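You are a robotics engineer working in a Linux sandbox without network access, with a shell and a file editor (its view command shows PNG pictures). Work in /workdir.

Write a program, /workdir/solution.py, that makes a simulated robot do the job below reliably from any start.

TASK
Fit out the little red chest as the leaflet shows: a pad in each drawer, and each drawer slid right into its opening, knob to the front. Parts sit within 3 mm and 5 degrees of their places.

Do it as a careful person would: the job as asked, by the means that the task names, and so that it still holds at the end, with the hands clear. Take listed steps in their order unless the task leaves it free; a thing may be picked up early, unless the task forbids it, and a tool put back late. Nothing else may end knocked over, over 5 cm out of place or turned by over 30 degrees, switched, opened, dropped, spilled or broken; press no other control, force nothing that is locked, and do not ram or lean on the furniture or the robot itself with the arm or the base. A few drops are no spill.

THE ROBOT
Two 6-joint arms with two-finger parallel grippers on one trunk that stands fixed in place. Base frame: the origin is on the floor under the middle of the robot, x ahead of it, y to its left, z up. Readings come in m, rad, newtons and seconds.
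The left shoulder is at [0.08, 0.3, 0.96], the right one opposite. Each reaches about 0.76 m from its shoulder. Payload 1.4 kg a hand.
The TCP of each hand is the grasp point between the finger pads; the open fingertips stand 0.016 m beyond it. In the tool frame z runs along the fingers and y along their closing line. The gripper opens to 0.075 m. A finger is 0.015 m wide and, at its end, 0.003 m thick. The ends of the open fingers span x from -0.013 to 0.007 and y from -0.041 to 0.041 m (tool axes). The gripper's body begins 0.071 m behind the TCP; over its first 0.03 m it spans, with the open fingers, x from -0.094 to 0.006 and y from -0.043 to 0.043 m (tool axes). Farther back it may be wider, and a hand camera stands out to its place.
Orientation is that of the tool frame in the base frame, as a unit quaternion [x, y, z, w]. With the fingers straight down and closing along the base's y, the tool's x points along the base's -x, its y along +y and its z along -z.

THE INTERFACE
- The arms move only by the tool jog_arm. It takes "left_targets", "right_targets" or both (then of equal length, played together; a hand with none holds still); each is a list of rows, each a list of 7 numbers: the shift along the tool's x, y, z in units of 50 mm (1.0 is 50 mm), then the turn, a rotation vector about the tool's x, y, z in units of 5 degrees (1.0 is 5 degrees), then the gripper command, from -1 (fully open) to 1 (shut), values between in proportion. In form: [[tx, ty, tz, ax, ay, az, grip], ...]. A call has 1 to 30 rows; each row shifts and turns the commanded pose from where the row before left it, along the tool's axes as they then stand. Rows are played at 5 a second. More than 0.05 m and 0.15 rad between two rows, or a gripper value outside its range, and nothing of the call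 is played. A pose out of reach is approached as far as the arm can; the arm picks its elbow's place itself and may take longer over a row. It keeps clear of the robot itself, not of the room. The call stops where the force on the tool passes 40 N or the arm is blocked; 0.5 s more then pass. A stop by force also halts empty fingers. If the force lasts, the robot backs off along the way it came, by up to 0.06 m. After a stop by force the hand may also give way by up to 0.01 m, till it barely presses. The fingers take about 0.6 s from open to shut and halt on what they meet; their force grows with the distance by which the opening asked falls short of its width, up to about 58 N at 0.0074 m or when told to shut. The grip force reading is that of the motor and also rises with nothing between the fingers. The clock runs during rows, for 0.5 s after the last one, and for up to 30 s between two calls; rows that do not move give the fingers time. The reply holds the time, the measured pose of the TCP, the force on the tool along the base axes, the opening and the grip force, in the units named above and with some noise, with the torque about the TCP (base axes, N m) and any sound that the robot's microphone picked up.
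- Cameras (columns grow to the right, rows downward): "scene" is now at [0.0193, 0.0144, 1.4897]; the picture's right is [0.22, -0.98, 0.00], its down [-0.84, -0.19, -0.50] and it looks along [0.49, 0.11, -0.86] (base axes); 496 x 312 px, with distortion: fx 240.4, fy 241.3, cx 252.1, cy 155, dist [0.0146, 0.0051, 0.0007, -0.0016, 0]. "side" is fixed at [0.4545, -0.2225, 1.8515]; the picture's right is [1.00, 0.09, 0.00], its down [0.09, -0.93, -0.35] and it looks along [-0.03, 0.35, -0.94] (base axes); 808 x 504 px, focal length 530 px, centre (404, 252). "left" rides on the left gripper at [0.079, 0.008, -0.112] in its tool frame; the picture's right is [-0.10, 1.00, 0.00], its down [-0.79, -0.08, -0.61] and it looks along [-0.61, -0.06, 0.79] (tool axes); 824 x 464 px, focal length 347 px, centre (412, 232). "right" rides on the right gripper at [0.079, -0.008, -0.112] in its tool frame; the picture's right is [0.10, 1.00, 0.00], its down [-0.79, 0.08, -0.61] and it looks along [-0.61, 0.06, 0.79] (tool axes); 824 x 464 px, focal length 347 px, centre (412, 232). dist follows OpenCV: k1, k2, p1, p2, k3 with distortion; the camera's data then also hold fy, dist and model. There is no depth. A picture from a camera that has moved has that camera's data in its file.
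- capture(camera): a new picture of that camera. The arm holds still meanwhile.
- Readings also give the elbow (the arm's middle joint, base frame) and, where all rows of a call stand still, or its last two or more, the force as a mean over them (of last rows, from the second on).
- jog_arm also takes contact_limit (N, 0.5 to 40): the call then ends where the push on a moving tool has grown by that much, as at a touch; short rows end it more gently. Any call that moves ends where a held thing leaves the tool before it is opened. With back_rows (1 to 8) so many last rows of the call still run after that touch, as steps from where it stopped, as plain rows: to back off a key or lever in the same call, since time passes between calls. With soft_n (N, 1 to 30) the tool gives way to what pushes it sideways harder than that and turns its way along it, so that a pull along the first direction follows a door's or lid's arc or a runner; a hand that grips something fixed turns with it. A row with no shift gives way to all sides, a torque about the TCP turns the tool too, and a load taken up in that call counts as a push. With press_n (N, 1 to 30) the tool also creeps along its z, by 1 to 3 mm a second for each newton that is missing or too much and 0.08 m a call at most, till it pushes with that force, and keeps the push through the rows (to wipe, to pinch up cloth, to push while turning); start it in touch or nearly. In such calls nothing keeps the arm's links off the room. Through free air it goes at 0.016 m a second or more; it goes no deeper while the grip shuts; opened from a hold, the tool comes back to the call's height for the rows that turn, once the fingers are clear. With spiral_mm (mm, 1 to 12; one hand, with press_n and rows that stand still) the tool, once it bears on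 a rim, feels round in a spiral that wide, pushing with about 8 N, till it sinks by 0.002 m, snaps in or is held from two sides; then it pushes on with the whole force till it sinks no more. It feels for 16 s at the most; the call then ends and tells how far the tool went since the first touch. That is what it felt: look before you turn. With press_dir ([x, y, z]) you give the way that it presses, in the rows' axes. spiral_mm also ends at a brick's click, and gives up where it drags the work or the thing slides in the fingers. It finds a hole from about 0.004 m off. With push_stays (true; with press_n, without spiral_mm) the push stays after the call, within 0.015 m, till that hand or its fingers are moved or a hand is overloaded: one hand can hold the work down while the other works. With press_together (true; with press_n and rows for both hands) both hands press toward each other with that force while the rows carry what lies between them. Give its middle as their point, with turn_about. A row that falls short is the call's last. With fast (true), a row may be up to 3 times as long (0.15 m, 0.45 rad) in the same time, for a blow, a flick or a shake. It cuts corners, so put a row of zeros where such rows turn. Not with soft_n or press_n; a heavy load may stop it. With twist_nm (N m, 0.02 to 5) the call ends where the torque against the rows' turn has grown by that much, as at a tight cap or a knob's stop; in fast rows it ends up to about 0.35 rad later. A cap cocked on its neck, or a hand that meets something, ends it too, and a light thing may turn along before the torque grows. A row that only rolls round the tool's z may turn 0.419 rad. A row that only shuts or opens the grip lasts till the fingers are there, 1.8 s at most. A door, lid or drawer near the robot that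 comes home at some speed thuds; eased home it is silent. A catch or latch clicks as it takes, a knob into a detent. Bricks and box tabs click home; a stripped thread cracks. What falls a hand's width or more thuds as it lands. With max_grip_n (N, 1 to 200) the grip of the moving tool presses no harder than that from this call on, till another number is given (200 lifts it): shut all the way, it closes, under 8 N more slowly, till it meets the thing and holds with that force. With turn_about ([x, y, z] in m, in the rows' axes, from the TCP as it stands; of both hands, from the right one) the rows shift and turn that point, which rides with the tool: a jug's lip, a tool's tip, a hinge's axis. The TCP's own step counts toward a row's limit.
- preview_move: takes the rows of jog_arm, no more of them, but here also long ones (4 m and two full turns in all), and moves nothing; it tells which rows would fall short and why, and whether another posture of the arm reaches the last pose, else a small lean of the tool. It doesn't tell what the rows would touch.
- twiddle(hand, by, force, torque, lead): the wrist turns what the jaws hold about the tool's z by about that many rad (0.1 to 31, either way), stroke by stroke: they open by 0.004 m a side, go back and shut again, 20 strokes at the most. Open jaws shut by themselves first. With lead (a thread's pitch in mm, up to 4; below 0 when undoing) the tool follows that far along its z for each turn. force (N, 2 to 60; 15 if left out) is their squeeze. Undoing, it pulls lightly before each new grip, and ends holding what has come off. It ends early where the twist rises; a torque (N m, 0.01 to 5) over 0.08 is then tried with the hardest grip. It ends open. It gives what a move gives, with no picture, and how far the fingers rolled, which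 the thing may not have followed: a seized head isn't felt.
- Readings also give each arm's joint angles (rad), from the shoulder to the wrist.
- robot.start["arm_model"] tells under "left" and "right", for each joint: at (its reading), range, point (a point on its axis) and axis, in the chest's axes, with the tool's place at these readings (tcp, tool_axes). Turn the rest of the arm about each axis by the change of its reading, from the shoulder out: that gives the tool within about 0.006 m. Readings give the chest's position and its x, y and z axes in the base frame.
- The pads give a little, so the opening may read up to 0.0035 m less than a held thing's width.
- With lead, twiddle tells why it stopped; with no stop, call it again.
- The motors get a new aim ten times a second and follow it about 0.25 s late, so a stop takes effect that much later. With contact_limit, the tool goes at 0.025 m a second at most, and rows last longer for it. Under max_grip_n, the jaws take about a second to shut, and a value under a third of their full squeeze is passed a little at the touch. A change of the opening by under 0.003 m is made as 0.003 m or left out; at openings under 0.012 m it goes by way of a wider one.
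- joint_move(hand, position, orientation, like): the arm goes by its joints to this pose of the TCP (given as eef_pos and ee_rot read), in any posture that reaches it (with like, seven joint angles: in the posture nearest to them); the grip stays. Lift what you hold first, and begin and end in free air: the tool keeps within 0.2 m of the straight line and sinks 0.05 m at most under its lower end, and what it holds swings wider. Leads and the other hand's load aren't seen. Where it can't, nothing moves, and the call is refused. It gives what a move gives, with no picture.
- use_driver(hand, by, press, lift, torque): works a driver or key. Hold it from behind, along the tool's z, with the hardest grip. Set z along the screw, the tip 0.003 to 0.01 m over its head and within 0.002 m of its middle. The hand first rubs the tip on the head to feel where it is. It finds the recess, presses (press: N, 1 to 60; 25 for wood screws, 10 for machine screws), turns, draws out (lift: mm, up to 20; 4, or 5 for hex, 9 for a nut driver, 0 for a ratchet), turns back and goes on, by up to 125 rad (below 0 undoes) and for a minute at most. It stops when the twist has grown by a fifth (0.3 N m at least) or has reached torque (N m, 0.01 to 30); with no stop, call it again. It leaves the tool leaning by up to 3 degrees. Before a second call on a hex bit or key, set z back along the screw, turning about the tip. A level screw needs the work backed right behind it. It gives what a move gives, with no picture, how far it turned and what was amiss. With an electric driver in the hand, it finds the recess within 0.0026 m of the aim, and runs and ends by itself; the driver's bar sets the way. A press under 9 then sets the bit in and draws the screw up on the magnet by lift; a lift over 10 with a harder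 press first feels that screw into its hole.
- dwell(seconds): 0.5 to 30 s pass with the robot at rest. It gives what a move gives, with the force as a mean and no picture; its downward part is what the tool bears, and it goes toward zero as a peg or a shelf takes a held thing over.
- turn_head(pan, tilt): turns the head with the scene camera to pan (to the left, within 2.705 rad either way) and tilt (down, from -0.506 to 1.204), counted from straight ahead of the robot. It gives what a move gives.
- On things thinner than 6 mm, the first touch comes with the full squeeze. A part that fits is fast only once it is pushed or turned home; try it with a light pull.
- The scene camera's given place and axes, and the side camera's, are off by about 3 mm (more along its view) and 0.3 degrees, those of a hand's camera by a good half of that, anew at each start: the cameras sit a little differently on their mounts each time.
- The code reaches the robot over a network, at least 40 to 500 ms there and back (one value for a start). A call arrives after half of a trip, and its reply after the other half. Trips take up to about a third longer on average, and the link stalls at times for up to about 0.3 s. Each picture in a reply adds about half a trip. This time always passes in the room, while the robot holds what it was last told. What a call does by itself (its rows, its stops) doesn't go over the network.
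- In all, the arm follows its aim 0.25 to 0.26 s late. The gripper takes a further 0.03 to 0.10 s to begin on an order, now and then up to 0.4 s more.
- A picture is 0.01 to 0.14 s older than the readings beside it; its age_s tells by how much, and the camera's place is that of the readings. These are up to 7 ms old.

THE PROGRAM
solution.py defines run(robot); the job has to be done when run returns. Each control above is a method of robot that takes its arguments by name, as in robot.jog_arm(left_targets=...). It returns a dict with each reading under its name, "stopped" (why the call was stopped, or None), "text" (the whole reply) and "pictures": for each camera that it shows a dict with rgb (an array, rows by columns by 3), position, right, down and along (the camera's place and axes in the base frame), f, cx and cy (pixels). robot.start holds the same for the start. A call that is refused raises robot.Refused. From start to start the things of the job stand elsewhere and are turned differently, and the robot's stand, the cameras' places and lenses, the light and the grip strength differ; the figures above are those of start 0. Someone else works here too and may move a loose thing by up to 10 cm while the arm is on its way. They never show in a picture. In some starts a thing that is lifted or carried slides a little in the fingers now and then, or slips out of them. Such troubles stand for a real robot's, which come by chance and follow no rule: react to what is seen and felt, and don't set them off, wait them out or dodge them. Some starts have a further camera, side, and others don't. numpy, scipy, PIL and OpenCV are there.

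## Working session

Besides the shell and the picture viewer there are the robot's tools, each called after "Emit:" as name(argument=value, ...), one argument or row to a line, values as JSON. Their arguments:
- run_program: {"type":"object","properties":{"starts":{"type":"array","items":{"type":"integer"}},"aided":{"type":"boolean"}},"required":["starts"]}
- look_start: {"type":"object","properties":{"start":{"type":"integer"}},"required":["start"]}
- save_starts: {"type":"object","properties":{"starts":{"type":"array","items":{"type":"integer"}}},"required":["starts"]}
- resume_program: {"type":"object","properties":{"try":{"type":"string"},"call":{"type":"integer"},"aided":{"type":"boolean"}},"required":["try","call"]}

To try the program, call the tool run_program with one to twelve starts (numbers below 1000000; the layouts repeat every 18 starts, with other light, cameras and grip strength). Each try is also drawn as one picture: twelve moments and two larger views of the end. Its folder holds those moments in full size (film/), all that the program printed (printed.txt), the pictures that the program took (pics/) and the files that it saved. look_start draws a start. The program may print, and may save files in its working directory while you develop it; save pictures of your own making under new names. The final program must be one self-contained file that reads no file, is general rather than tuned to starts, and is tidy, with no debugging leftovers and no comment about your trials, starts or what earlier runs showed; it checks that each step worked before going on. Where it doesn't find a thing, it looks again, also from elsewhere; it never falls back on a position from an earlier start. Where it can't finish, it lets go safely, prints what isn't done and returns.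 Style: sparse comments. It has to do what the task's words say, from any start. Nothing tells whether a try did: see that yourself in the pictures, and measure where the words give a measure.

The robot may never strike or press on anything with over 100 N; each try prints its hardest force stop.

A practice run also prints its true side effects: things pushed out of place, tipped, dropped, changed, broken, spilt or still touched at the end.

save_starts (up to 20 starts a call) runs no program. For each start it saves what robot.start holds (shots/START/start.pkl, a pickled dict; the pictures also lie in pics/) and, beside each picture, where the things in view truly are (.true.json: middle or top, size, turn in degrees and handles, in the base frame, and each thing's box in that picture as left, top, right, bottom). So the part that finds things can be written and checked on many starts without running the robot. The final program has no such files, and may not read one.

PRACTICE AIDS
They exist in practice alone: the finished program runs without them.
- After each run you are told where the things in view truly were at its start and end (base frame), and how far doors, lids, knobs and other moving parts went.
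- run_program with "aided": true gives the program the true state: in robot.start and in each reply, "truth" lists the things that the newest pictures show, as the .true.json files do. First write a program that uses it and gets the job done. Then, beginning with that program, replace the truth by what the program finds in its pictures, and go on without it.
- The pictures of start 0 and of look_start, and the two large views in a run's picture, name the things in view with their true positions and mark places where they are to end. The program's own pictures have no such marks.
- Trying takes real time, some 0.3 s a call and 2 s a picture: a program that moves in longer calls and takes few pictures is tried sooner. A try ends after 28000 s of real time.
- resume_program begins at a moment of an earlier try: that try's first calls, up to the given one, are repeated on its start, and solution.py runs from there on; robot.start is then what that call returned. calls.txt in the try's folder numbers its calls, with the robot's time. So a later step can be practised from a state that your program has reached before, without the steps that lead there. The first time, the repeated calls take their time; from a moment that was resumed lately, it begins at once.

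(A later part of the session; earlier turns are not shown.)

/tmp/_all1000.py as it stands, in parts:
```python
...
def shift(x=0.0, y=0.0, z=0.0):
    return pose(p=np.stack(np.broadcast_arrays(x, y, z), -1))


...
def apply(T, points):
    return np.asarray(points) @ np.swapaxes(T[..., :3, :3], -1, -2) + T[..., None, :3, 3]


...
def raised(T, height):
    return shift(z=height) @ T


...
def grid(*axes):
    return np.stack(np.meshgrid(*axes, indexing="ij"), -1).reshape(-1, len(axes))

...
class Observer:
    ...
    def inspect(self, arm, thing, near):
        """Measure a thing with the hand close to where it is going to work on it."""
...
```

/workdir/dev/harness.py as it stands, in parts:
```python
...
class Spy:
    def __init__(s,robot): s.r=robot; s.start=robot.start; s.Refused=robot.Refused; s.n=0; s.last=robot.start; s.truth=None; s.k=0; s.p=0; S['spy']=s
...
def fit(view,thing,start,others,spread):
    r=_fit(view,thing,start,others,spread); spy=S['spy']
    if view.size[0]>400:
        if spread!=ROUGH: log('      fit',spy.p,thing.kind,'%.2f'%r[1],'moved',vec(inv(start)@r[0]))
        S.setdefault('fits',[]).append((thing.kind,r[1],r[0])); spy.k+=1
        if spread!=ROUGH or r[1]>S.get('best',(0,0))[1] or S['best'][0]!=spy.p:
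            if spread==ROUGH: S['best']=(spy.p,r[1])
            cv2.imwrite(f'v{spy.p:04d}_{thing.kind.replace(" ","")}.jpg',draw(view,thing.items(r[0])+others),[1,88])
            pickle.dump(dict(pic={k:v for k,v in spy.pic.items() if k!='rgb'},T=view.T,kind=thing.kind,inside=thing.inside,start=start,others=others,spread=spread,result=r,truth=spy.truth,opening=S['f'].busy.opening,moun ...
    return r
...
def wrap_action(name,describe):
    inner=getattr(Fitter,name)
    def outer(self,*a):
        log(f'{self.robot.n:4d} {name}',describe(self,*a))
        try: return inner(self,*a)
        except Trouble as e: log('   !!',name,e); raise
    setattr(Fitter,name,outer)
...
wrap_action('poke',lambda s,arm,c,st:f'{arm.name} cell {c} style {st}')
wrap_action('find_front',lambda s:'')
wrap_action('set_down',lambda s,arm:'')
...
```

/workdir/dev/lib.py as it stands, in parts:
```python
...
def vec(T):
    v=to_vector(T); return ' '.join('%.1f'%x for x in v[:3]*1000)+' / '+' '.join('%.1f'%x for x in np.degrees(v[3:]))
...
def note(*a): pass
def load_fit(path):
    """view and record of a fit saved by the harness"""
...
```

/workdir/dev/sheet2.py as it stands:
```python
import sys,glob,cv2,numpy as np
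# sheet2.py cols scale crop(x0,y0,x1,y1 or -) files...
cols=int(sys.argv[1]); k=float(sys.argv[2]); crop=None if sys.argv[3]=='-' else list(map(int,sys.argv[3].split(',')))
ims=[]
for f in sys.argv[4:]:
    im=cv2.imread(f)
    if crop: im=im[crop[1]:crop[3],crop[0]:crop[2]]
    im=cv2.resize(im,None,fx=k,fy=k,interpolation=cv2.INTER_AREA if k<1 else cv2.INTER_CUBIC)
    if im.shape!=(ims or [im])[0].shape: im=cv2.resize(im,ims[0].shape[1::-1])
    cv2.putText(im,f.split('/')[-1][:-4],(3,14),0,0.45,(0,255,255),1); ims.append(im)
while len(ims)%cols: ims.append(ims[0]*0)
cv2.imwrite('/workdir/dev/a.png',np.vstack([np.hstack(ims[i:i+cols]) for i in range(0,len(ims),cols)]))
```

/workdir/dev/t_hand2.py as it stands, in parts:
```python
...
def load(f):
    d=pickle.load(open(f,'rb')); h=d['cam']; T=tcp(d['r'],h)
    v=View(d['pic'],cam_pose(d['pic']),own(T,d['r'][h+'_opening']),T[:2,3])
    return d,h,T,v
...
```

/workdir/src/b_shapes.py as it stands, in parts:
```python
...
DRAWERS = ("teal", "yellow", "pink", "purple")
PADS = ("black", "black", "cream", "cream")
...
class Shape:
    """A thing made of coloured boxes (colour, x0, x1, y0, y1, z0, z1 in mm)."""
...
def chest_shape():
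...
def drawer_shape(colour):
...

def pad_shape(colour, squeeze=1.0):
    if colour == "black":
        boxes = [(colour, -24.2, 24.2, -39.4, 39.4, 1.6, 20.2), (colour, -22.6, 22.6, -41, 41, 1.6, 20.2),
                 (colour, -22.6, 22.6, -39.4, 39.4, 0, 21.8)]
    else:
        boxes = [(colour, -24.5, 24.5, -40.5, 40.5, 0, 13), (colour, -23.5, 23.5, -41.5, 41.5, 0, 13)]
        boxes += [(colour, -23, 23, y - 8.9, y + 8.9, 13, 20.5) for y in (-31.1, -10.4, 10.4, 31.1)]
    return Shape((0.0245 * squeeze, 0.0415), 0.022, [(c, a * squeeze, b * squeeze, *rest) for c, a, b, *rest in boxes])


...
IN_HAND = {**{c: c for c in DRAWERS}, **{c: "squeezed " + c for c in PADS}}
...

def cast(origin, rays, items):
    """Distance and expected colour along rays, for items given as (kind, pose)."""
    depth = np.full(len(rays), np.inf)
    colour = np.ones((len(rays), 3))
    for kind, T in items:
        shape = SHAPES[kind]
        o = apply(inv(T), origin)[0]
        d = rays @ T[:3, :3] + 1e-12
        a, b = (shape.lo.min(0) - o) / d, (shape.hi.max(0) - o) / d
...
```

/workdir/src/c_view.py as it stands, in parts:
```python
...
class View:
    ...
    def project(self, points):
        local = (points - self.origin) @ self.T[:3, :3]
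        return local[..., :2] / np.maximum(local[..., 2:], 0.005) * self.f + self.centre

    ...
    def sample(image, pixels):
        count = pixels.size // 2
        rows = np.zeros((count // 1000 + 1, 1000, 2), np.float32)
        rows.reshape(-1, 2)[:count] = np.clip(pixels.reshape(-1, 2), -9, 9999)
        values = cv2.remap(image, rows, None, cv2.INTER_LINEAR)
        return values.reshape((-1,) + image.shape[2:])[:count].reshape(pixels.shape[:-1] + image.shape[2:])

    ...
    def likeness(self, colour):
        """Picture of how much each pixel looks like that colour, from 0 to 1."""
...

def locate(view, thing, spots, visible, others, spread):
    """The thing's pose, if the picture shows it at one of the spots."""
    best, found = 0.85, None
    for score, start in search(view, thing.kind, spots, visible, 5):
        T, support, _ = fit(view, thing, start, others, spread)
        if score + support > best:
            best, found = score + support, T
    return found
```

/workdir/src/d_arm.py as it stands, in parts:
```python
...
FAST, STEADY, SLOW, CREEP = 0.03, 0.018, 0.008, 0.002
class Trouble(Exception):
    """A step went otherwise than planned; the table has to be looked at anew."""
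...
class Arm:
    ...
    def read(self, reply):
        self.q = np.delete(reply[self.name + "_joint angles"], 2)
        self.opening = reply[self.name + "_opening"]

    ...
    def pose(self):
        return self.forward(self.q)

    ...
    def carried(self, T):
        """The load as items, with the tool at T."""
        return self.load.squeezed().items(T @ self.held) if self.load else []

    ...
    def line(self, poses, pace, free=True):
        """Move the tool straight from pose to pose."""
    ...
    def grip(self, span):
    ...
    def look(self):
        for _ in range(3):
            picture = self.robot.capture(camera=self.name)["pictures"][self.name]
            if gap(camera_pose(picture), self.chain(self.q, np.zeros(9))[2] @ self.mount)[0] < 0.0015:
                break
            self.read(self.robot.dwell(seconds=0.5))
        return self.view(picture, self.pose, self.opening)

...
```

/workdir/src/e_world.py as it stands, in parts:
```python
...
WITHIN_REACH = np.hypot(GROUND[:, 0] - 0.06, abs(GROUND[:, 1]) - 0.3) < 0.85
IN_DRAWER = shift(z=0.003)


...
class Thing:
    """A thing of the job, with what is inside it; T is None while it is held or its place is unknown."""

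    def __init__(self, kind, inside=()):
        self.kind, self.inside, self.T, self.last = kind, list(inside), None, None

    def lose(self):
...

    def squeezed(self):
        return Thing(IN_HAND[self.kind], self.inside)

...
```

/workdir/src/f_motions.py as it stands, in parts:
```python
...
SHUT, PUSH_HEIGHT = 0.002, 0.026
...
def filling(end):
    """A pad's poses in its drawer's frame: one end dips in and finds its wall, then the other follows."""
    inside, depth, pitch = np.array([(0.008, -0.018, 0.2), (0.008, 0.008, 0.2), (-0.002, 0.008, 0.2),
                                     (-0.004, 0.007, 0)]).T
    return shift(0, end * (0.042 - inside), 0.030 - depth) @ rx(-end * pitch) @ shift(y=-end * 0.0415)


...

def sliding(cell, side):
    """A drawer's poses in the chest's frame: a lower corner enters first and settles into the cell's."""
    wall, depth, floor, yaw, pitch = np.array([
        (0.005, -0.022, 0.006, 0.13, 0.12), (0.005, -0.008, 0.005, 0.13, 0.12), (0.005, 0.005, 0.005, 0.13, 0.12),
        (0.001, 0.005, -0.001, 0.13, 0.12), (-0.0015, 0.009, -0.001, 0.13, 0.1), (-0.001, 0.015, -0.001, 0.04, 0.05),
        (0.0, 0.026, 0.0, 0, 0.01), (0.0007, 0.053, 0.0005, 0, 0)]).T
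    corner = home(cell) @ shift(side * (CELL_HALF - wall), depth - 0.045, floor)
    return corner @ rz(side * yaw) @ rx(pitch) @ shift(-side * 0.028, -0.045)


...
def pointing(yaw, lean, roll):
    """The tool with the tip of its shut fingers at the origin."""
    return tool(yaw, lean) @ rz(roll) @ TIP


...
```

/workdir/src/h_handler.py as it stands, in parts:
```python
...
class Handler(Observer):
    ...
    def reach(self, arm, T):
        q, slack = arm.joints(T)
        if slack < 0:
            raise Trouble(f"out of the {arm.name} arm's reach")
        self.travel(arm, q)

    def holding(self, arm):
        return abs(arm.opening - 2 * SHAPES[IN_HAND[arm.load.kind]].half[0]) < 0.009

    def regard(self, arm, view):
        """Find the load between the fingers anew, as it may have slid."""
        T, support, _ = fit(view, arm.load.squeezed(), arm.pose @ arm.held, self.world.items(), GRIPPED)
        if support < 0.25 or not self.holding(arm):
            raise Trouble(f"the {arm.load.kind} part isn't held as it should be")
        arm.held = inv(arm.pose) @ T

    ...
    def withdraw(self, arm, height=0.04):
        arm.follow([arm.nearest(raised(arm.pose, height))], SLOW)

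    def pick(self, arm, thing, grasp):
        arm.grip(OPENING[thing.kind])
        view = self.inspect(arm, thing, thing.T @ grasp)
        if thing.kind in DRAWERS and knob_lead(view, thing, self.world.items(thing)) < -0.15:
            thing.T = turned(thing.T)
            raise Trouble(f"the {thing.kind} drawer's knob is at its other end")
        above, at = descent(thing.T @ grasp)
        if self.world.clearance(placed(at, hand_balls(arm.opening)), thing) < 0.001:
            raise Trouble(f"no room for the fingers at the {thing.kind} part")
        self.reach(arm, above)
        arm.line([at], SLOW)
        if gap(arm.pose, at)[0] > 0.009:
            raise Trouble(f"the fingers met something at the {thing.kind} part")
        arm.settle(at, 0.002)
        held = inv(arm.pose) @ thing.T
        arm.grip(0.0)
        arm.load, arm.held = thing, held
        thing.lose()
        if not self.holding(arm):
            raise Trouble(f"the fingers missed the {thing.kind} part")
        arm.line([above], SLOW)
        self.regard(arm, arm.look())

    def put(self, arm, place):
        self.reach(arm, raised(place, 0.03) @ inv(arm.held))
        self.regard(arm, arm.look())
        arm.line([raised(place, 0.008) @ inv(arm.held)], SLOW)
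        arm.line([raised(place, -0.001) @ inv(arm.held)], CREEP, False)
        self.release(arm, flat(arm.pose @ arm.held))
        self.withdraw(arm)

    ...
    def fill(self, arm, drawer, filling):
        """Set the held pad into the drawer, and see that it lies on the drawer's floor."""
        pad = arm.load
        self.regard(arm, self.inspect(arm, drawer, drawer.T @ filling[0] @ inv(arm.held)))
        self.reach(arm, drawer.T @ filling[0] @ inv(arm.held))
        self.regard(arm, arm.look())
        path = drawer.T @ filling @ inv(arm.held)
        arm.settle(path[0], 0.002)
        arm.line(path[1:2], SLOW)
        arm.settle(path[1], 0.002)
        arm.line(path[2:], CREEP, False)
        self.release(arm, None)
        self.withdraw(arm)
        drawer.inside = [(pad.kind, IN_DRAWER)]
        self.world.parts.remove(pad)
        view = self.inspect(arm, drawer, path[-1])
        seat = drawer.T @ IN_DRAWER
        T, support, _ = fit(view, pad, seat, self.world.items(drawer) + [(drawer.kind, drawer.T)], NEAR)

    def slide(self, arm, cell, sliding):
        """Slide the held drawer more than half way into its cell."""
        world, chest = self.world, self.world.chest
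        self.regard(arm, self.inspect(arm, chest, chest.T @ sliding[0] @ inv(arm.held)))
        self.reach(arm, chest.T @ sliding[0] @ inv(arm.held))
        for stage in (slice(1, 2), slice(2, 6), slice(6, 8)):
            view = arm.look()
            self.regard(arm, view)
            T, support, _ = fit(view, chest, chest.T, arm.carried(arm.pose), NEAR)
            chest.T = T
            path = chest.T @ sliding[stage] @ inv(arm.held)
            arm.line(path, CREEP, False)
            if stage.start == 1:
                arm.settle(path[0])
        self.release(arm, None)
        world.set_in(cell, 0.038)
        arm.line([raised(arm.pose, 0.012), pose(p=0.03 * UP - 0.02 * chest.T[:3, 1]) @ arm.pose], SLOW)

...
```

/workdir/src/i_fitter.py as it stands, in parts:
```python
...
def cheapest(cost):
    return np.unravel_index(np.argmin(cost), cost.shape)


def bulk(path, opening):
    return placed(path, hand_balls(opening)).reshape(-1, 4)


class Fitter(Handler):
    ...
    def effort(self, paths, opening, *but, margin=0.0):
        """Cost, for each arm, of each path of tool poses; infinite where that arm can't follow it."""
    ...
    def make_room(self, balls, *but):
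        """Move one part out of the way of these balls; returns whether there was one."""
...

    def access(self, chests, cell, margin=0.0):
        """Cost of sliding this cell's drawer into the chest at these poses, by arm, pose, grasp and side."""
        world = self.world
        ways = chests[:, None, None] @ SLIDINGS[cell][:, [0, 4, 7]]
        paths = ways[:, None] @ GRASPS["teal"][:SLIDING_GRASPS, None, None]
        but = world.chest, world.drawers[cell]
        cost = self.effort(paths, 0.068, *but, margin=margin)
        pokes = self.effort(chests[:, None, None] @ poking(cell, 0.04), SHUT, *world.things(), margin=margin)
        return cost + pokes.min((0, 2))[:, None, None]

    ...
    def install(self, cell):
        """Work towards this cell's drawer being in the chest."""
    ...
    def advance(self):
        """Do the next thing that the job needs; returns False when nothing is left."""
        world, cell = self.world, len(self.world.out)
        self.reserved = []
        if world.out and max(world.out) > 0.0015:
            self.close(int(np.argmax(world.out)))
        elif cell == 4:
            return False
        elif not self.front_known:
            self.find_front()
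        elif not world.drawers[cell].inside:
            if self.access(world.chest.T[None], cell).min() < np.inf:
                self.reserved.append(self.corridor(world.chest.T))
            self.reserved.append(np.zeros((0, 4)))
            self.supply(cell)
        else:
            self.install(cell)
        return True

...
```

```bash
cd /workdir; python - <<'E'
import re
def sub(p,*pairs):
    s=open(p).read()
    for a,b in pairs:
        assert a in s,(p,a)
        s=s.replace(a,b)
    open(p,'w').write(s)
open('dev/ed.py','w').write('''def sub(p,*pairs):
    p='/workdir/'+p; s=open(p).read()
    for a,b in pairs:
        assert a in s,(p,a)
        s=s.replace(a,b)
    open(p,'w').write(s)
def between(p,start,end,new):
    p='/workdir/'+p; s=open(p).read(); a=s.index(start); b=s.index(end,a) if end else len(s)
    open(p,'w').write(s[:a]+new+s[b:])
''')
import sys; sys.path.insert(0,'dev')
from ed import *
between('src/b_shapes.py','def pad_shape','def cast(','''def pad_shape(colour, width=None):
    if colour == "black":
        boxes = [(-24.2, 24.2, -39.4, 39.4, 1.6, 20.2), (-22.6, 22.6, -41, 41, 1.6, 20.2),
                 (-22.6, 22.6, -39.4, 39.4, 0, 21.8)]
    else:
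        boxes = [(-24.5, 24.5, -40.5, 40.5, 0, 13), (-23.5, 23.5, -41.5, 41.5, 0, 13)]
        boxes += [(-23, 23, y - 8.9, y + 8.9, 13, 20.5) for y in (-31.1, -10.4, 10.4, 31.1)]
    squeeze = 500 * width / boxes[0][1] if width else 1.0
    return Shape((0.0245, 0.0415), 0.022, [(colour, a * squeeze, b * squeeze, *rest) for a, b, *rest in boxes])


class Shapes(dict):
    """Shapes by kind. The pads are foam: (colour, width) is one that is squeezed to that width."""

    def __missing__(self, kind):
        return self.setdefault(kind, pad_shape(*kind))


SHAPES = Shapes(chest=chest_shape(), **{c: drawer_shape(c) for c in DRAWERS}, **{c: pad_shape(c) for c in PADS})


''')
sub('src/e_world.py',('''    def squeezed(self):
        return Thing(IN_HAND[self.kind], self.inside)''','''    def squeezed(self, width):
        return Thing((self.kind, round(width, 4))) if self.kind in PADS else self'''))
sub('src/d_arm.py',("self.load.squeezed().items","self.load.squeezed(self.opening).items"))
sub('src/h_handler.py',("arm.load.squeezed(),","arm.load.squeezed(arm.opening),"),
("        return abs(arm.opening - 2 * SHAPES[IN_HAND[arm.load.kind]].half[0]) < 0.009","        least, most = (0.024, 0.05) if arm.load.kind in PADS else (0.051, 0.059)\n        return least < arm.opening < most"))
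sub('src/f_motions.py',("""[(0.008, -0.018, 0.2), (0.008, 0.008, 0.2), (-0.002, 0.008, 0.2),
                                     (-0.004, 0.007, 0)]""","""[(0.01, -0.018, 0.2), (0.01, 0.008, 0.2), (-0.005, 0.008, 0.2),
                                     (-0.007, 0.007, 0)]"""))
sub('src/c_view.py',('''def locate(view''','''def lodgings():
    """Poses of a pad in a drawer's frame: seated, then wedged, then caught on the rim at an end or a side."""
    found = [shift(z=0.003)]
    for yaw in (0, np.pi):
        found += [rz(yaw) @ shift(0, -0.0415, 0.003) @ rx(tilt) @ shift(y=0.0415) for tilt in (0.14, 0.25)]
    for quarter in range(4):
        wall, half = ((0.042, 0.0415), (0.025, 0.0245))[quarter % 2]
        tilt, over = grid(np.linspace(0, 0.8, 9), np.linspace(0.002, half, 6)).T
        over, tilt = (a[(2 * half - over) * np.sin(tilt) < 0.03] for a in (over, tilt))
        turn = rz(quarter * np.pi / 2)
        found += list(turn @ shift(0, wall, 0.03) @ rx(tilt) @ shift(y=over - half) @ inv(turn))
    return np.array(found)


LODGINGS = lodgings()
SEATED = LODGINGS[0]


def lodging(view, drawer, kind):
    """How a pad of that kind lies in the drawer, by its outline in the picture; None if there is none."""
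    rays = apply(drawer.T, grid(np.arange(-0.06, 0.06, 0.002), np.arange(-0.09, 0.09, 0.002), [0.03])) - view.origin
    pixels = view.project(rays + view.origin)
    shown = (view.sample(view.likeness(kind), pixels) - 0.35) * view.sample(view.open, pixels)
    walls = cast(view.origin, rays, [(drawer.kind, drawer.T)])[0]
    covered = np.array([cast(view.origin, rays, [(kind, T)])[0] < walls for T in drawer.T @ LODGINGS])
    scores = covered @ shown / covered[0].sum()
    note('    lodging', np.round(scores[[0, 1, 2, 3, 4]], 2), scores[5:].argmax() + 5, '%.2f' % scores[5:].max())
    scores[0] += 0.03
    return LODGINGS[scores.argmax()] if scores.max() > 0.12 else None


def locate(view'''))
between('src/h_handler.py','''        drawer.inside = [(pad.kind, IN_DRAWER)]''','    def slide(','''        drawer.inside = [(pad.kind, SEATED)]
        self.world.parts.remove(pad)
        self.check_pad(self.inspect(arm, drawer, path[-1]), drawer)

    def check_pad(self, view, drawer):
        kind = drawer.inside[0][0]
        place = lodging(view, drawer, kind)
        drawer.inside = [] if place is None else [(kind, place)]
        if place is None:
            self.world.parts.append(Thing(kind, last=drawer.T))
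        if not drawer.seated():
            raise Trouble(f"the {drawer.kind} drawer's pad isn't seated")

    def tamp(self, arm, drawer, hand):
        """Stroke a pad that is caught on the rim into its drawer, and press it down."""
        arm.grip(SHUT)
        near = drawer.T @ shift(z=0.05) @ hand
        with contextlib.suppress(Trouble):
            self.check_pad(self.inspect(arm, drawer, near), drawer)
        if drawer.inside and not drawer.seated():
            above, *stroke = drawer.T @ tamping(drawer.inside[0][1]) @ hand
            self.reach(arm, above)
            arm.line(stroke, CREEP, False)
            self.withdraw(arm)
            self.check_pad(self.inspect(arm, drawer, near), drawer)

''')
sub('src/e_world.py',("IN_DRAWER = shift(z=0.003)\n",""),('''    def __init__(self, kind, inside=()):
        self.kind, self.inside, self.T, self.last = kind, list(inside), None, None
''','''    def __init__(self, kind, last=None):
        self.kind, self.inside, self.T, self.last = kind, [], None, last

    def seated(self):
        return bool(self.inside) and np.allclose(self.inside[0][1], SEATED)
'''))
sub('src/f_motions.py',('''def sliding(cell''','''def tamping(place):
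    """The fingertips' way in a drawer's frame, from the raised part of a pad that lies there to its seat."""
    rise = place[2, :2] + place[:2, 3]
    spot = np.r_[rise / abs(rise).max() * (0.012, 0.026), 0.022]
    start, seat = apply(place, spot)[0], apply(SEATED, spot)[0]
    beyond = seat - np.r_[0.007 * rise / np.linalg.norm(rise), 0]
    return pose(p=np.array([start + 0.025 * UP, start - 0.003 * UP, np.r_[beyond[:2], start[2] - 0.008],
                            beyond - 0.006 * UP]))


def sliding(cell'''))
sub('src/h_handler.py',('''            raise Trouble(f"the {thing.kind} drawer's knob is at its other end")
''','''            raise Trouble(f"the {thing.kind} drawer's knob is at its other end")
        if thing.inside:
            self.check_pad(view, thing)
'''),('''        self.reach(arm, raised(place, 0.03) @ inv(arm.held))
        self.regard(arm, arm.look())
''','''        self.reach(arm, raised(place, 0.03) @ inv(arm.held))
        with contextlib.suppress(Trouble):
            self.regard(arm, arm.look())
        if not self.holding(arm):
            raise Trouble(f"the {arm.load.kind} part has slipped out")
'''))
sub('src/i_fitter.py',('''        else:
            self.install(cell)''','''        elif not world.drawers[cell].seated():
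            self.seat(world.drawers[cell])
        else:
            self.install(cell)'''),('''    def access(self''','''    def seat(self, drawer):
        hands = pointing(*grid(np.arange(12) * np.pi / 6, (0.2, 0.45, 0.7), (0, 1.57, -1.57)).T)
        paths = drawer.T @ tamping(drawer.inside[0][1]) @ hands[:, None]
        cost = self.effort(paths, SHUT, drawer) + hands[:, 2, 2] + self.random.uniform(0, 0.1, len(hands))
        a, h = cheapest(cost)
        if not self.make_room(bulk(paths[h], SHUT), drawer):
            self.tamp(self.arms[a], drawer, hands[h])

    def access(self'''))
sub('dev/t_plan.py',('IN_DRAWER','SEATED'))
sub('dev/harness.py',('thing.kind.replace(" ","")','name(thing.kind)'),("S={}","S={}\ndef name(k): return k if isinstance(k,str) else 'sq'+k[0]"),("wrap_action('find_front'","wrap_action('tamp',lambda s,arm,d,h:f'{arm.name} {d.kind}')\nwrap_action('find_front'"))
E
cd dev; cat > t_lodge.py <<'E'
from lib import *
import lib
lib.note=print
for f in sys.argv[1:]:
    view,d=load_fit(f); t=Thing(d['kind']); t.T=d['result'][0]; t0=time.time(); L=lodging(view,t,PADS[DRAWERS.index(t.kind)]); print(f,None if L is None else vec(L),len(LODGINGS),time.time()-t0)
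E
python t_lodge.py ../runs/016_start13/f0{035,067}_teal.pkl ../runs/016_start13/f0{042,134,146}_yellow.pkl
```

```text
    lodging [0.62 0.72 0.65 0.71 0.71] 110 0.70
../runs/016_start13/f0035_teal.pkl 0.0 -0.4 8.8 / 8.0 0.0 0.0 179 0.23065757751464844
    lodging [0.62 0.63 0.37 0.67 0.65] 110 0.64
../runs/016_start13/f0067_teal.pkl 0.0 0.4 8.8 / 0.0 12.6 179.6 179 0.25580430030822754
    lodging [-0.3  -0.34 -0.37 -0.32 -0.32] 127 -0.24
../runs/016_start13/f0042_yellow.pkl None 179 0.2040700912475586
    lodging [0.55 0.58 0.6  0.52 0.44] 24 0.66
../runs/016_start13/f0134_yellow.pkl 0.0 11.8 20.7 / 17.2 0.0 0.0 179 0.23226523399353027
    lodging [0.59 0.97 1.41 0.64 0.65] 30 1.43
../runs/016_start13/f0146_yellow.pkl 0.0 20.2 20.8 / 22.9 0.0 0.0 179 0.2627677917480469
```

```bash
cd /workdir; python - <<'E'
import sys; sys.path.insert(0,'dev')
from ed import *
sub('src/c_view.py',('''seated, then wedged, then caught''','seated, then caught'),('''    for yaw in (0, np.pi):
        found += [rz(yaw) @ shift(0, -0.0415, 0.003) @ rx(tilt) @ shift(y=0.0415) for tilt in (0.14, 0.25)]
''',''))
between('src/c_view.py','def lodging(view','def locate(','''def lodging(view, drawer, kind):
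    """How a pad of that kind lies in the drawer, by its outline in the picture; None if there is none."""
    spots = grid(np.arange(-0.06, 0.06, 0.002), np.arange(-0.09, 0.09, 0.002), [0.03])
    rays = apply(drawer.T, spots) - view.origin
    pixels = view.project(rays + view.origin)
    seen = view.sample(view.open, pixels)
    walls = cast(view.origin, rays, [(drawer.kind, drawer.T)])[0]
    covered = [(abs(spots[:, :2]) < (0.0245, 0.0415)).all(1)]
    covered += [cast(view.origin, rays, [(kind, T)])[0] < walls for T in drawer.T @ LODGINGS[1:]]
    scores = np.array(covered) @ (seen * (view.sample(view.likeness(kind), pixels) - 0.45)) / (covered[0] @ seen + 1)
    note('    lodging %.2f' % scores[0], scores[1:].argmax() + 1, '%.2f' % scores[1:].max(), 'seen %.2f' % (covered[0] @ seen / covered[0].sum()))
    scores[0] += 0.06
    return LODGINGS[scores.argmax()] if scores.max() > 0.0 else None


''')
E
cd dev; python t_lodge.py ../runs/016_start13/f0{035,067}_teal.pkl ../runs/016_start13/f0{042,134,146}_yellow.pkl
```

```text
    lodging 0.51 106 0.46 seen 1.00
../runs/016_start13/f0035_teal.pkl 0.0 0.0 3.0 / 0.0 0.0 0.0 175 0.23158550262451172
    lodging 0.43 106 0.35 seen 1.00
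../runs/016_start13/f0067_teal.pkl 0.0 0.0 3.0 / 0.0 0.0 0.0 175 0.2556307315826416
    lodging -0.41 123 -0.29 seen 0.98
../runs/016_start13/f0042_yellow.pkl None 175 0.19739174842834473
    lodging 0.36 25 0.45 seen 1.00
../runs/016_start13/f0134_yellow.pkl 0.0 12.9 17.7 / 22.9 0.0 0.0 175 0.21608567237854004
    lodging 0.51 30 0.86 seen 1.00
../runs/016_start13/f0146_yellow.pkl 0.0 28.1 22.4 / 28.6 0.0 0.0 175 0.2443838119506836
```

Emit:
run_program(
  starts=[13,16,14],
  aided=true,
)

```text
start 13: the program ran to its end; ended at 708 s after 455 calls; force stops 0; side effects: chest pad on the floor; chest purple on the floor; picture: runs/017_start13/film.png
truly, at the start (base frame, m): drawer chest case middle [0.547, 0.065, 0.785], turned -98.0 degrees; card drawer middle [0.442, -0.248, 0.755], turned -92.0 degrees; brooch pad middle [0.529, 0.199, 0.751], turned 84.0 degrees; card drawer middle [0.37, 0.176, 0.755], turned -90.0 degrees; brooch pad middle [0.578, -0.286, 0.751], turned -64.0 degrees; card drawer middle [0.375, -0.101, 0.755], turned -142.0 degrees; ring pad middle [0.55, 0.339, 0.751], turned -70.0 degrees; card drawer middle [0.403, 0.303, 0.755], turned 48.0 degrees; ring pad middle [0.503, -0.094, 0.751], turned -104.0 degrees; movement cover middle [0.485, -0.45, 0.756], turned 0.0 degrees; parts rest middle [0.51, -0.45, 0.747], turned 0.0 degrees
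truly, at the end (base frame, m): drawer chest case middle [0.549, 0.064, 0.785], turned -98.0 degrees; card drawer middle [0.544, 0.095, 0.775], turned -98.0 degrees; brooch pad middle [0.543, 0.034, 0.774], turned -98.0 degrees; card drawer middle [0.536, 0.035, 0.775], turned -98.0 degrees; brooch pad middle [0.551, 0.094, 0.774], turned -98.0 degrees; card drawer middle [0.544, 0.096, 0.81], turned -98.0 degrees; ring pad middle [0.309, 0.4, 0.027], turned -123.0 degrees; card drawer middle [0.302, 0.408, 0.028], turned 52.0 degrees; ring pad middle [0.552, 0.095, 0.809], turned -98.0 degrees; movement cover middle [0.485, -0.45, 0.756], turned 0.0 degrees; long divider middle [0.505, -0.54, 0.761], turned 0.0 degrees; short divider middle [0.505, -0.585, 0.761], turned 0.0 degrees; parts rest middle [0.51, -0.45, 0.747], turned 0.0 degrees; divider rack middle [0.505, -0.585, 0.748], turned -90.0 degrees; short divider middle [0.505, -0.63, 0.761], turned 0.0 degrees
Looking again: the black part isn't held as it should be
Looking again: the chest part isn't where it was
Looking again: can't find these parts: purple
Looking again: can't find these parts: purple
Looking again: can't find these parts: purple
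Looking again: can't find these parts: purple
Looking again: can't find these parts: purple
Looking again: can't find these parts: purple
Looking again: can't find these parts: purple
Looking again: can't find these parts: purple
Looking again: can't find these parts: purple
Looking again: can't find these parts: purple
Looking again: can't find these parts: purple
Looking again: can't find these parts: purple
Looking again: can't find these parts: purple
Looking again: can't find these parts: purple
Not done

start 16: the program ran to its end; ended at 1077 s after 519 calls; force stops 0; side effects: none; picture: runs/017_start16/film.png
truly, at the start (base frame, m): drawer chest case middle [0.543, -0.002, 0.785], turned -79.0 degrees; card drawer middle [0.393, -0.301, 0.755], turned -61.0 degrees; brooch pad middle [0.496, 0.193, 0.751], turned 93.0 degrees; card drawer middle [0.285, 0.114, 0.755], turned -85.0 degrees; brooch pad middle [0.577, -0.312, 0.751], turned -81.0 degrees; card drawer middle [0.295, -0.104, 0.755], turned -84.0 degrees; ring pad middle [0.571, 0.272, 0.751], turned -85.0 degrees; card drawer middle [0.298, 0.198, 0.755], turned -83.0 degrees; ring pad middle [0.529, -0.144, 0.751], turned -87.0 degrees
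truly, at the end (base frame, m): drawer chest case middle [0.548, 0.0, 0.785], turned -79.0 degrees; card drawer middle [0.533, 0.027, 0.775], turned -79.0 degrees; brooch pad middle [0.551, -0.031, 0.774], turned 100.0 degrees; card drawer middle [0.544, -0.033, 0.775], turned -80.0 degrees; brooch pad middle [0.54, 0.028, 0.774], turned -79.0 degrees; card drawer middle [0.532, 0.028, 0.81], turned -79.0 degrees; ring pad middle [0.552, -0.03, 0.809], turned 101.0 degrees; card drawer middle [0.544, -0.032, 0.81], turned -79.0 degrees; ring pad middle [0.538, 0.029, 0.809], turned -79.0 degrees; movement cover middle [0.435, -0.5, 0.756], turned 0.0 degrees; long divider middle [0.455, -0.59, 0.761], turned 0.0 degrees; parts rest middle [0.46, -0.5, 0.747], turned 0.0 degrees; short divider middle [0.455, -0.635, 0.761], turned 0.0 degrees; divider rack middle [0.455, -0.635, 0.748], turned -90.0 degrees; short divider middle [0.455, -0.68, 0.761], turned 0.0 degrees; wing knob middle [0.505, -0.5, 0.759], turned -90.0 degrees
Looking again: the chest part isn't where it was
Looking again: the purple part isn't held as it should be
Looking again: the purple part isn't held as it should be
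Looking again: the purple part isn't held as it should be
Looking again: the chest part isn't where it was

start 14: the program ran to its end; ended at 316 s after 102 calls; force stops 0; side effects: none; picture: runs/017_start14/film.png
truly, at the start (base frame, m): drawer chest case middle [0.515, -0.066, 0.785], turned -1.0 degrees; card drawer middle [0.389, -0.372, 0.755], turned -30.0 degrees; brooch pad middle [0.549, 0.04, 0.751], turned -115.0 degrees; card drawer middle [0.358, 0.024, 0.755], turned -66.0 degrees; brooch pad middle [0.446, -0.244, 0.751], turned -86.0 degrees; card drawer middle [0.332, -0.124, 0.755], turned -110.0 degrees; ring pad middle [0.515, 0.14, 0.751], turned -93.0 degrees; card drawer middle [0.368, 0.17, 0.755], turned -43.0 degrees; ring pad middle [0.568, -0.173, 0.751], turned -80.0 degrees
truly, at the end (base frame, m): drawer chest case middle [0.515, -0.066, 0.785], turned -1.0 degrees; card drawer middle [0.389, -0.372, 0.755], turned -30.0 degrees; brooch pad middle [0.549, 0.04, 0.751], turned -115.0 degrees; card drawer middle [0.358, 0.024, 0.755], turned -66.0 degrees; brooch pad middle [0.446, -0.244, 0.751], turned -86.0 degrees; card drawer middle [0.332, -0.124, 0.755], turned -110.0 degrees; ring pad middle [0.515, 0.14, 0.751], turned -93.0 degrees; card drawer middle [0.368, 0.17, 0.755], turned -43.0 degrees; ring pad middle [0.568, -0.173, 0.751], turned -80.0 degrees; leaflet middle [0.761, -0.026, 0.873], turned -92.0 degrees; movement cover middle [0.485, -0.55, 0.756], turned 0.0 degrees; parts rest middle [0.51, -0.55, 0.747], turned 0.0 degrees; long divider middle [0.505, -0.64, 0.761], turned 0.0 degrees
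Looking again: the chest part isn't where it was
Looking again: the chest part isn't where it was
Looking again: the chest part isn't where it was
Looking again: the chest part isn't where it was
Looking again: the chest part isn't where it was
Looking again: the chest part isn't where it was
Looking again: the chest part isn't where it was
Looking again: the chest part isn't where it was
Looking again: the chest part isn't where it was
Looking again: the chest part isn't where it was
Looking again: the chest part isn't where it was
Looking again: the chest part isn't where it was
Looking again: the chest part isn't where it was
Looking again: the chest part isn't where it was
Looking again: the chest part isn't where it was
Looking again: the chest part isn't where it was
Not done
```

```bash
cd /workdir/runs; grep -v "^    survey 6" 017_start13/log.txt | cut -c1-170 | grep -v "fit.*moved [-0-9.]\{3,4\} [-0-9.]\{3,4\} [-0-9.]\{3,4\} / .*zzzz" | awk 'NR<=400' | grep -n "" | grep -E "pick|put|fill|slide|poke|!!|lodging|SOUND|STOP|survey|play|out" | cut -c1-150 | head -90; echo; tail -32 017_start13/log.txt | cut -c1-170; echo; sed -n 10,20p 017_start14/log.txt
```

```text
5:  14 pick right black (580,-296,116) g8
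8:  25 fill right teal (449,-257,-92)
13:    lodging 0.49 106 0.46 seen 1.00
14:  42 pick left yellow (377,169,-90) g5
17:  51 put left (316,232,3)
19:  66 pick right teal (452,-255,-92) g1
21:    lodging 0.44 106 0.37 seen 1.00
23:  78 slide right cell 0 side 0 (544,62,-99)
32: 103 poke left cell 0 style 0
35:    out [41.5]
38:    out [-0.1]
39: 117 pick left black (532,192,84) g8
42:   !! pick the black part isn't held as it should be
44: 131 put left (493,194,106)
46:    survey 142 black (495,192,106) > (451,183,107) | brooch(448,190,106 z11)
47: 142 pick left black (451,183,107) g7
50: 153 fill left yellow (313,233,3)
55:    lodging 0.46 19 0.45 seen 1.00
56: 170 pick right yellow (311,237,2) g1
58:    lodging 0.36 106 0.31 seen 1.00
60: 185 slide right cell 1 side 0 (550,57,-99)
62:   !! slide the chest part isn't where it was
64: 190 put right (405,51,-62)
66: 202 pick left yellow (405,51,-62) g0
68:    lodging 0.45 106 0.40 seen 1.00
70: 212 slide left cell 1 side 0 (550,57,-99)
79: 233 poke left cell 1 style 0
83:    out [ 0.6 40.7]
87:    out [ 0.6 -0.3]
88: 251 pick right cream (506,-102,76) g7
91: 261 fill right pink (379,-115,-142)
96:    lodging 0.31 106 0.30 seen 1.00
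97: 275 pick left pink (380,-116,-142) g0
99:    lodging 0.25 106 0.25 seen 1.00
101: 286 slide left cell 2 side 0 (550,55,-99)
110: 302 poke left cell 2 style 0
115:    out [ 0.6  0.  39.3]
120:    out [-0.1  0.1 -0.5]
121: 320 pick left cream (553,334,110) g8
124: 329 fill left purple (398,300,47)
129:    lodging 0.19 19 0.21 seen 0.97
130:    survey 351 purple (400,300,44) > None | 
131:  SOUND 356 ['heard: thud']

 286 slide left cell 2 side 0 (550,55,-99)
    measure 289 chest [0.55 0.21 0.24] (550,55,-99) > (552,57,-99) | chest(549,65,-98 z45) drawer(551,95,-98 z35) brooch(543,35,-98 z34) drawer(542,35,-98 z35) brooch(551
      fit 289 pink 0.65 moved -0.0 0.3 -0.0 / 0.2 -0.0 0.0
      fit 291 pink 0.71 moved -0.0 0.2 0.1 / 0.3 -0.0 0.0
      fit 291 chest 0.59 moved 2.9 -1.1 -0.2 / -1.1 -0.4 0.9
      fit 293 pink 0.74 moved -0.0 0.3 -0.0 / 0.1 0.0 -0.0
      fit 293 chest 0.54 moved -2.2 2.2 -1.7 / -1.3 0.4 0.0
      fit 295 pink 0.74 moved 0.2 -0.1 1.8 / 2.6 -0.3 -0.1
      fit 295 chest 0.50 moved 0.6 -1.4 1.7 / 2.0 0.0 -0.3
 302 poke left cell 2 style 0
    measure 306 chest [0.6  0.6  0.14] (551,56,-98) > (551,55,-98) | chest(549,64,-98 z45) drawer(551,94,-98 z35) brooch(543,34,-98 z34) drawer(542,34,-98 z35) brooch(550
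      fit 306 teal 0.00 moved 0.0 0.0 0.0 / 0.0 0.0 0.0
      fit 306 yellow 0.60 moved 0.3 -0.4 0.4 / -0.1 0.0 0.0
      fit 306 pink 0.71 moved 0.4 -1.3 0.6 / 0.1 -0.1 0.0
    out [ 0.6  0.  39.3]
    measure 315 chest [0.59 0.58 0.12] (551,55,-98) > (552,56,-98) | chest(549,64,-98 z45) drawer(551,94,-98 z35) brooch(543,34,-98 z34) drawer(543,34,-98 z35) brooch(551
      fit 315 teal 0.40 moved 0.4 0.7 0.4 / -0.1 0.0 0.0
      fit 315 yellow 0.46 moved 0.3 -0.0 0.4 / -0.1 0.0 -0.0
      fit 315 pink 0.33 moved 0.3 0.5 0.5 / -0.1 0.0 0.0
    out [-0.1  0.1 -0.5]
 320 pick left cream (553,334,110) g8
    measure 323 cream [0.69 0.69 0.2 ] (553,334,110) > (554,332,109) | ring(550,339,-70 z11)
      fit 329 ('cream', 0.0323) 0.53 moved -1.3 -0.9 1.9 / 0.8 0.2 -0.3
 329 fill left purple (398,300,47)
    measure 331 purple [0.75 0.75 0.29] (398,300,47) > (400,303,47) | drawer(397,308,48 z15)
      fit 331 ('cream', 0.0323) 0.39 moved -0.4 4.3 3.0 / 0.7 0.1 0.1
      fit 333 ('cream', 0.0323) 0.44 moved 0.3 -0.7 -0.6 / 0.4 -0.1 0.3
    measure 341 purple [0.54 0.45 0.3 ] (400,303,47) > (400,300,44) | ring(395,311,-135 z34) drawer(395,310,45 z35)
    lodging 0.19 19 0.21 seen 0.97
    survey 351 purple (400,300,44) > None | 
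  SOUND 356 ['heard: thud']
end calls 455 clock 707.8 real 737

   6 find_front 
    measure 8 chest [0.01 0.02 0.01] (519,-70,-3) > (519,-70,-3) | chest(515,-66,-1 z45)
   !! find_front the chest part isn't where it was
  12 find_front 
    measure 14 chest [0.06 0.19 0.01] (519,-70,-3) > (519,-70,-3) | chest(515,-66,-1 z45)
   !! find_front the chest part isn't where it was
  18 find_front 
    measure 21 chest [0.01 0.02 0.02] (519,-70,-3) > (519,-70,-3) | chest(515,-66,-1 z45)
   !! find_front the chest part isn't where it was
  25 find_front 
    measure 27 chest [0.01 0.04 0.01] (519,-70,-3) > (519,-70,-3) | chest(515,-66,-1 z45)
```

```bash
cd /workdir/runs; sed -n '47,52p;68,72p' 017_start13/log.txt | cut -c1-200;  sed -n '329,356p' 017_start13/calls.txt | tr '\n' ';'; python ../dev/sheet2.py 2 1 - 017_start13/v0331_purple.jpg 017_start13/v0333_sqcream.jpg 017_start13/v0341_purple.jpg $(ls 017_start13/v012[0-9]_sqblack.jpg | head -1) 017_start13/v018*_chest.jpg 017_start14/v0008_chest.jpg
```

```text
    out [-0.1]
 117 pick left black (532,192,84) g8
    measure 120 black [0.07 0.35 0.08] (532,192,84) > (491,198,84) | brooch(452,211,84 z11)
      fit 128 ('black', 0.032) 0.15 moved 1.0 -3.8 2.6 / -5.1 -0.0 -0.2
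   !! pick the black part isn't held as it should be
 129 set_down 
      fit 185 yellow 0.50 moved 0.8 0.9 0.6 / 0.0 0.0 -0.1
 185 slide right cell 1 side 0 (550,57,-99)
    measure 187 chest [0.06] (550,57,-99) > (550,57,-99) | chest(549,65,-99 z45) drawer(551,96,-99 z35) brooch(551,96,-99 z34)
   !! slide the chest part isn't where it was
 188 set_down 
329 588.5 s capture;330 593.1 s jog_arm;331 593.1 s capture;332 595.6 s jog_arm;333 595.7 s capture;334 596.6 s jog_arm;335 597.9 s jog_arm;336 602.9 s jog_arm;337 608.6 s jog_arm;338 609.5 s jog_arm;339 611.3 s jog_arm;340 612.6 s jog_arm;341 612.6 s capture;342 618.3 s jog_arm;343 619.0 s joint_move;344 620.1 s turn_head;345 620.1 s capture;346 621.8 s turn_head;347 621.9 s capture;348 623.7 s turn_head;349 623.8 s capture;350 625.2 s turn_head;351 625.3 s capture;352 626.5 s turn_head;353 626.6 s capture;354 628.2 s turn_head;355 628.2 s capture;356 630.0 s turn_head;
```

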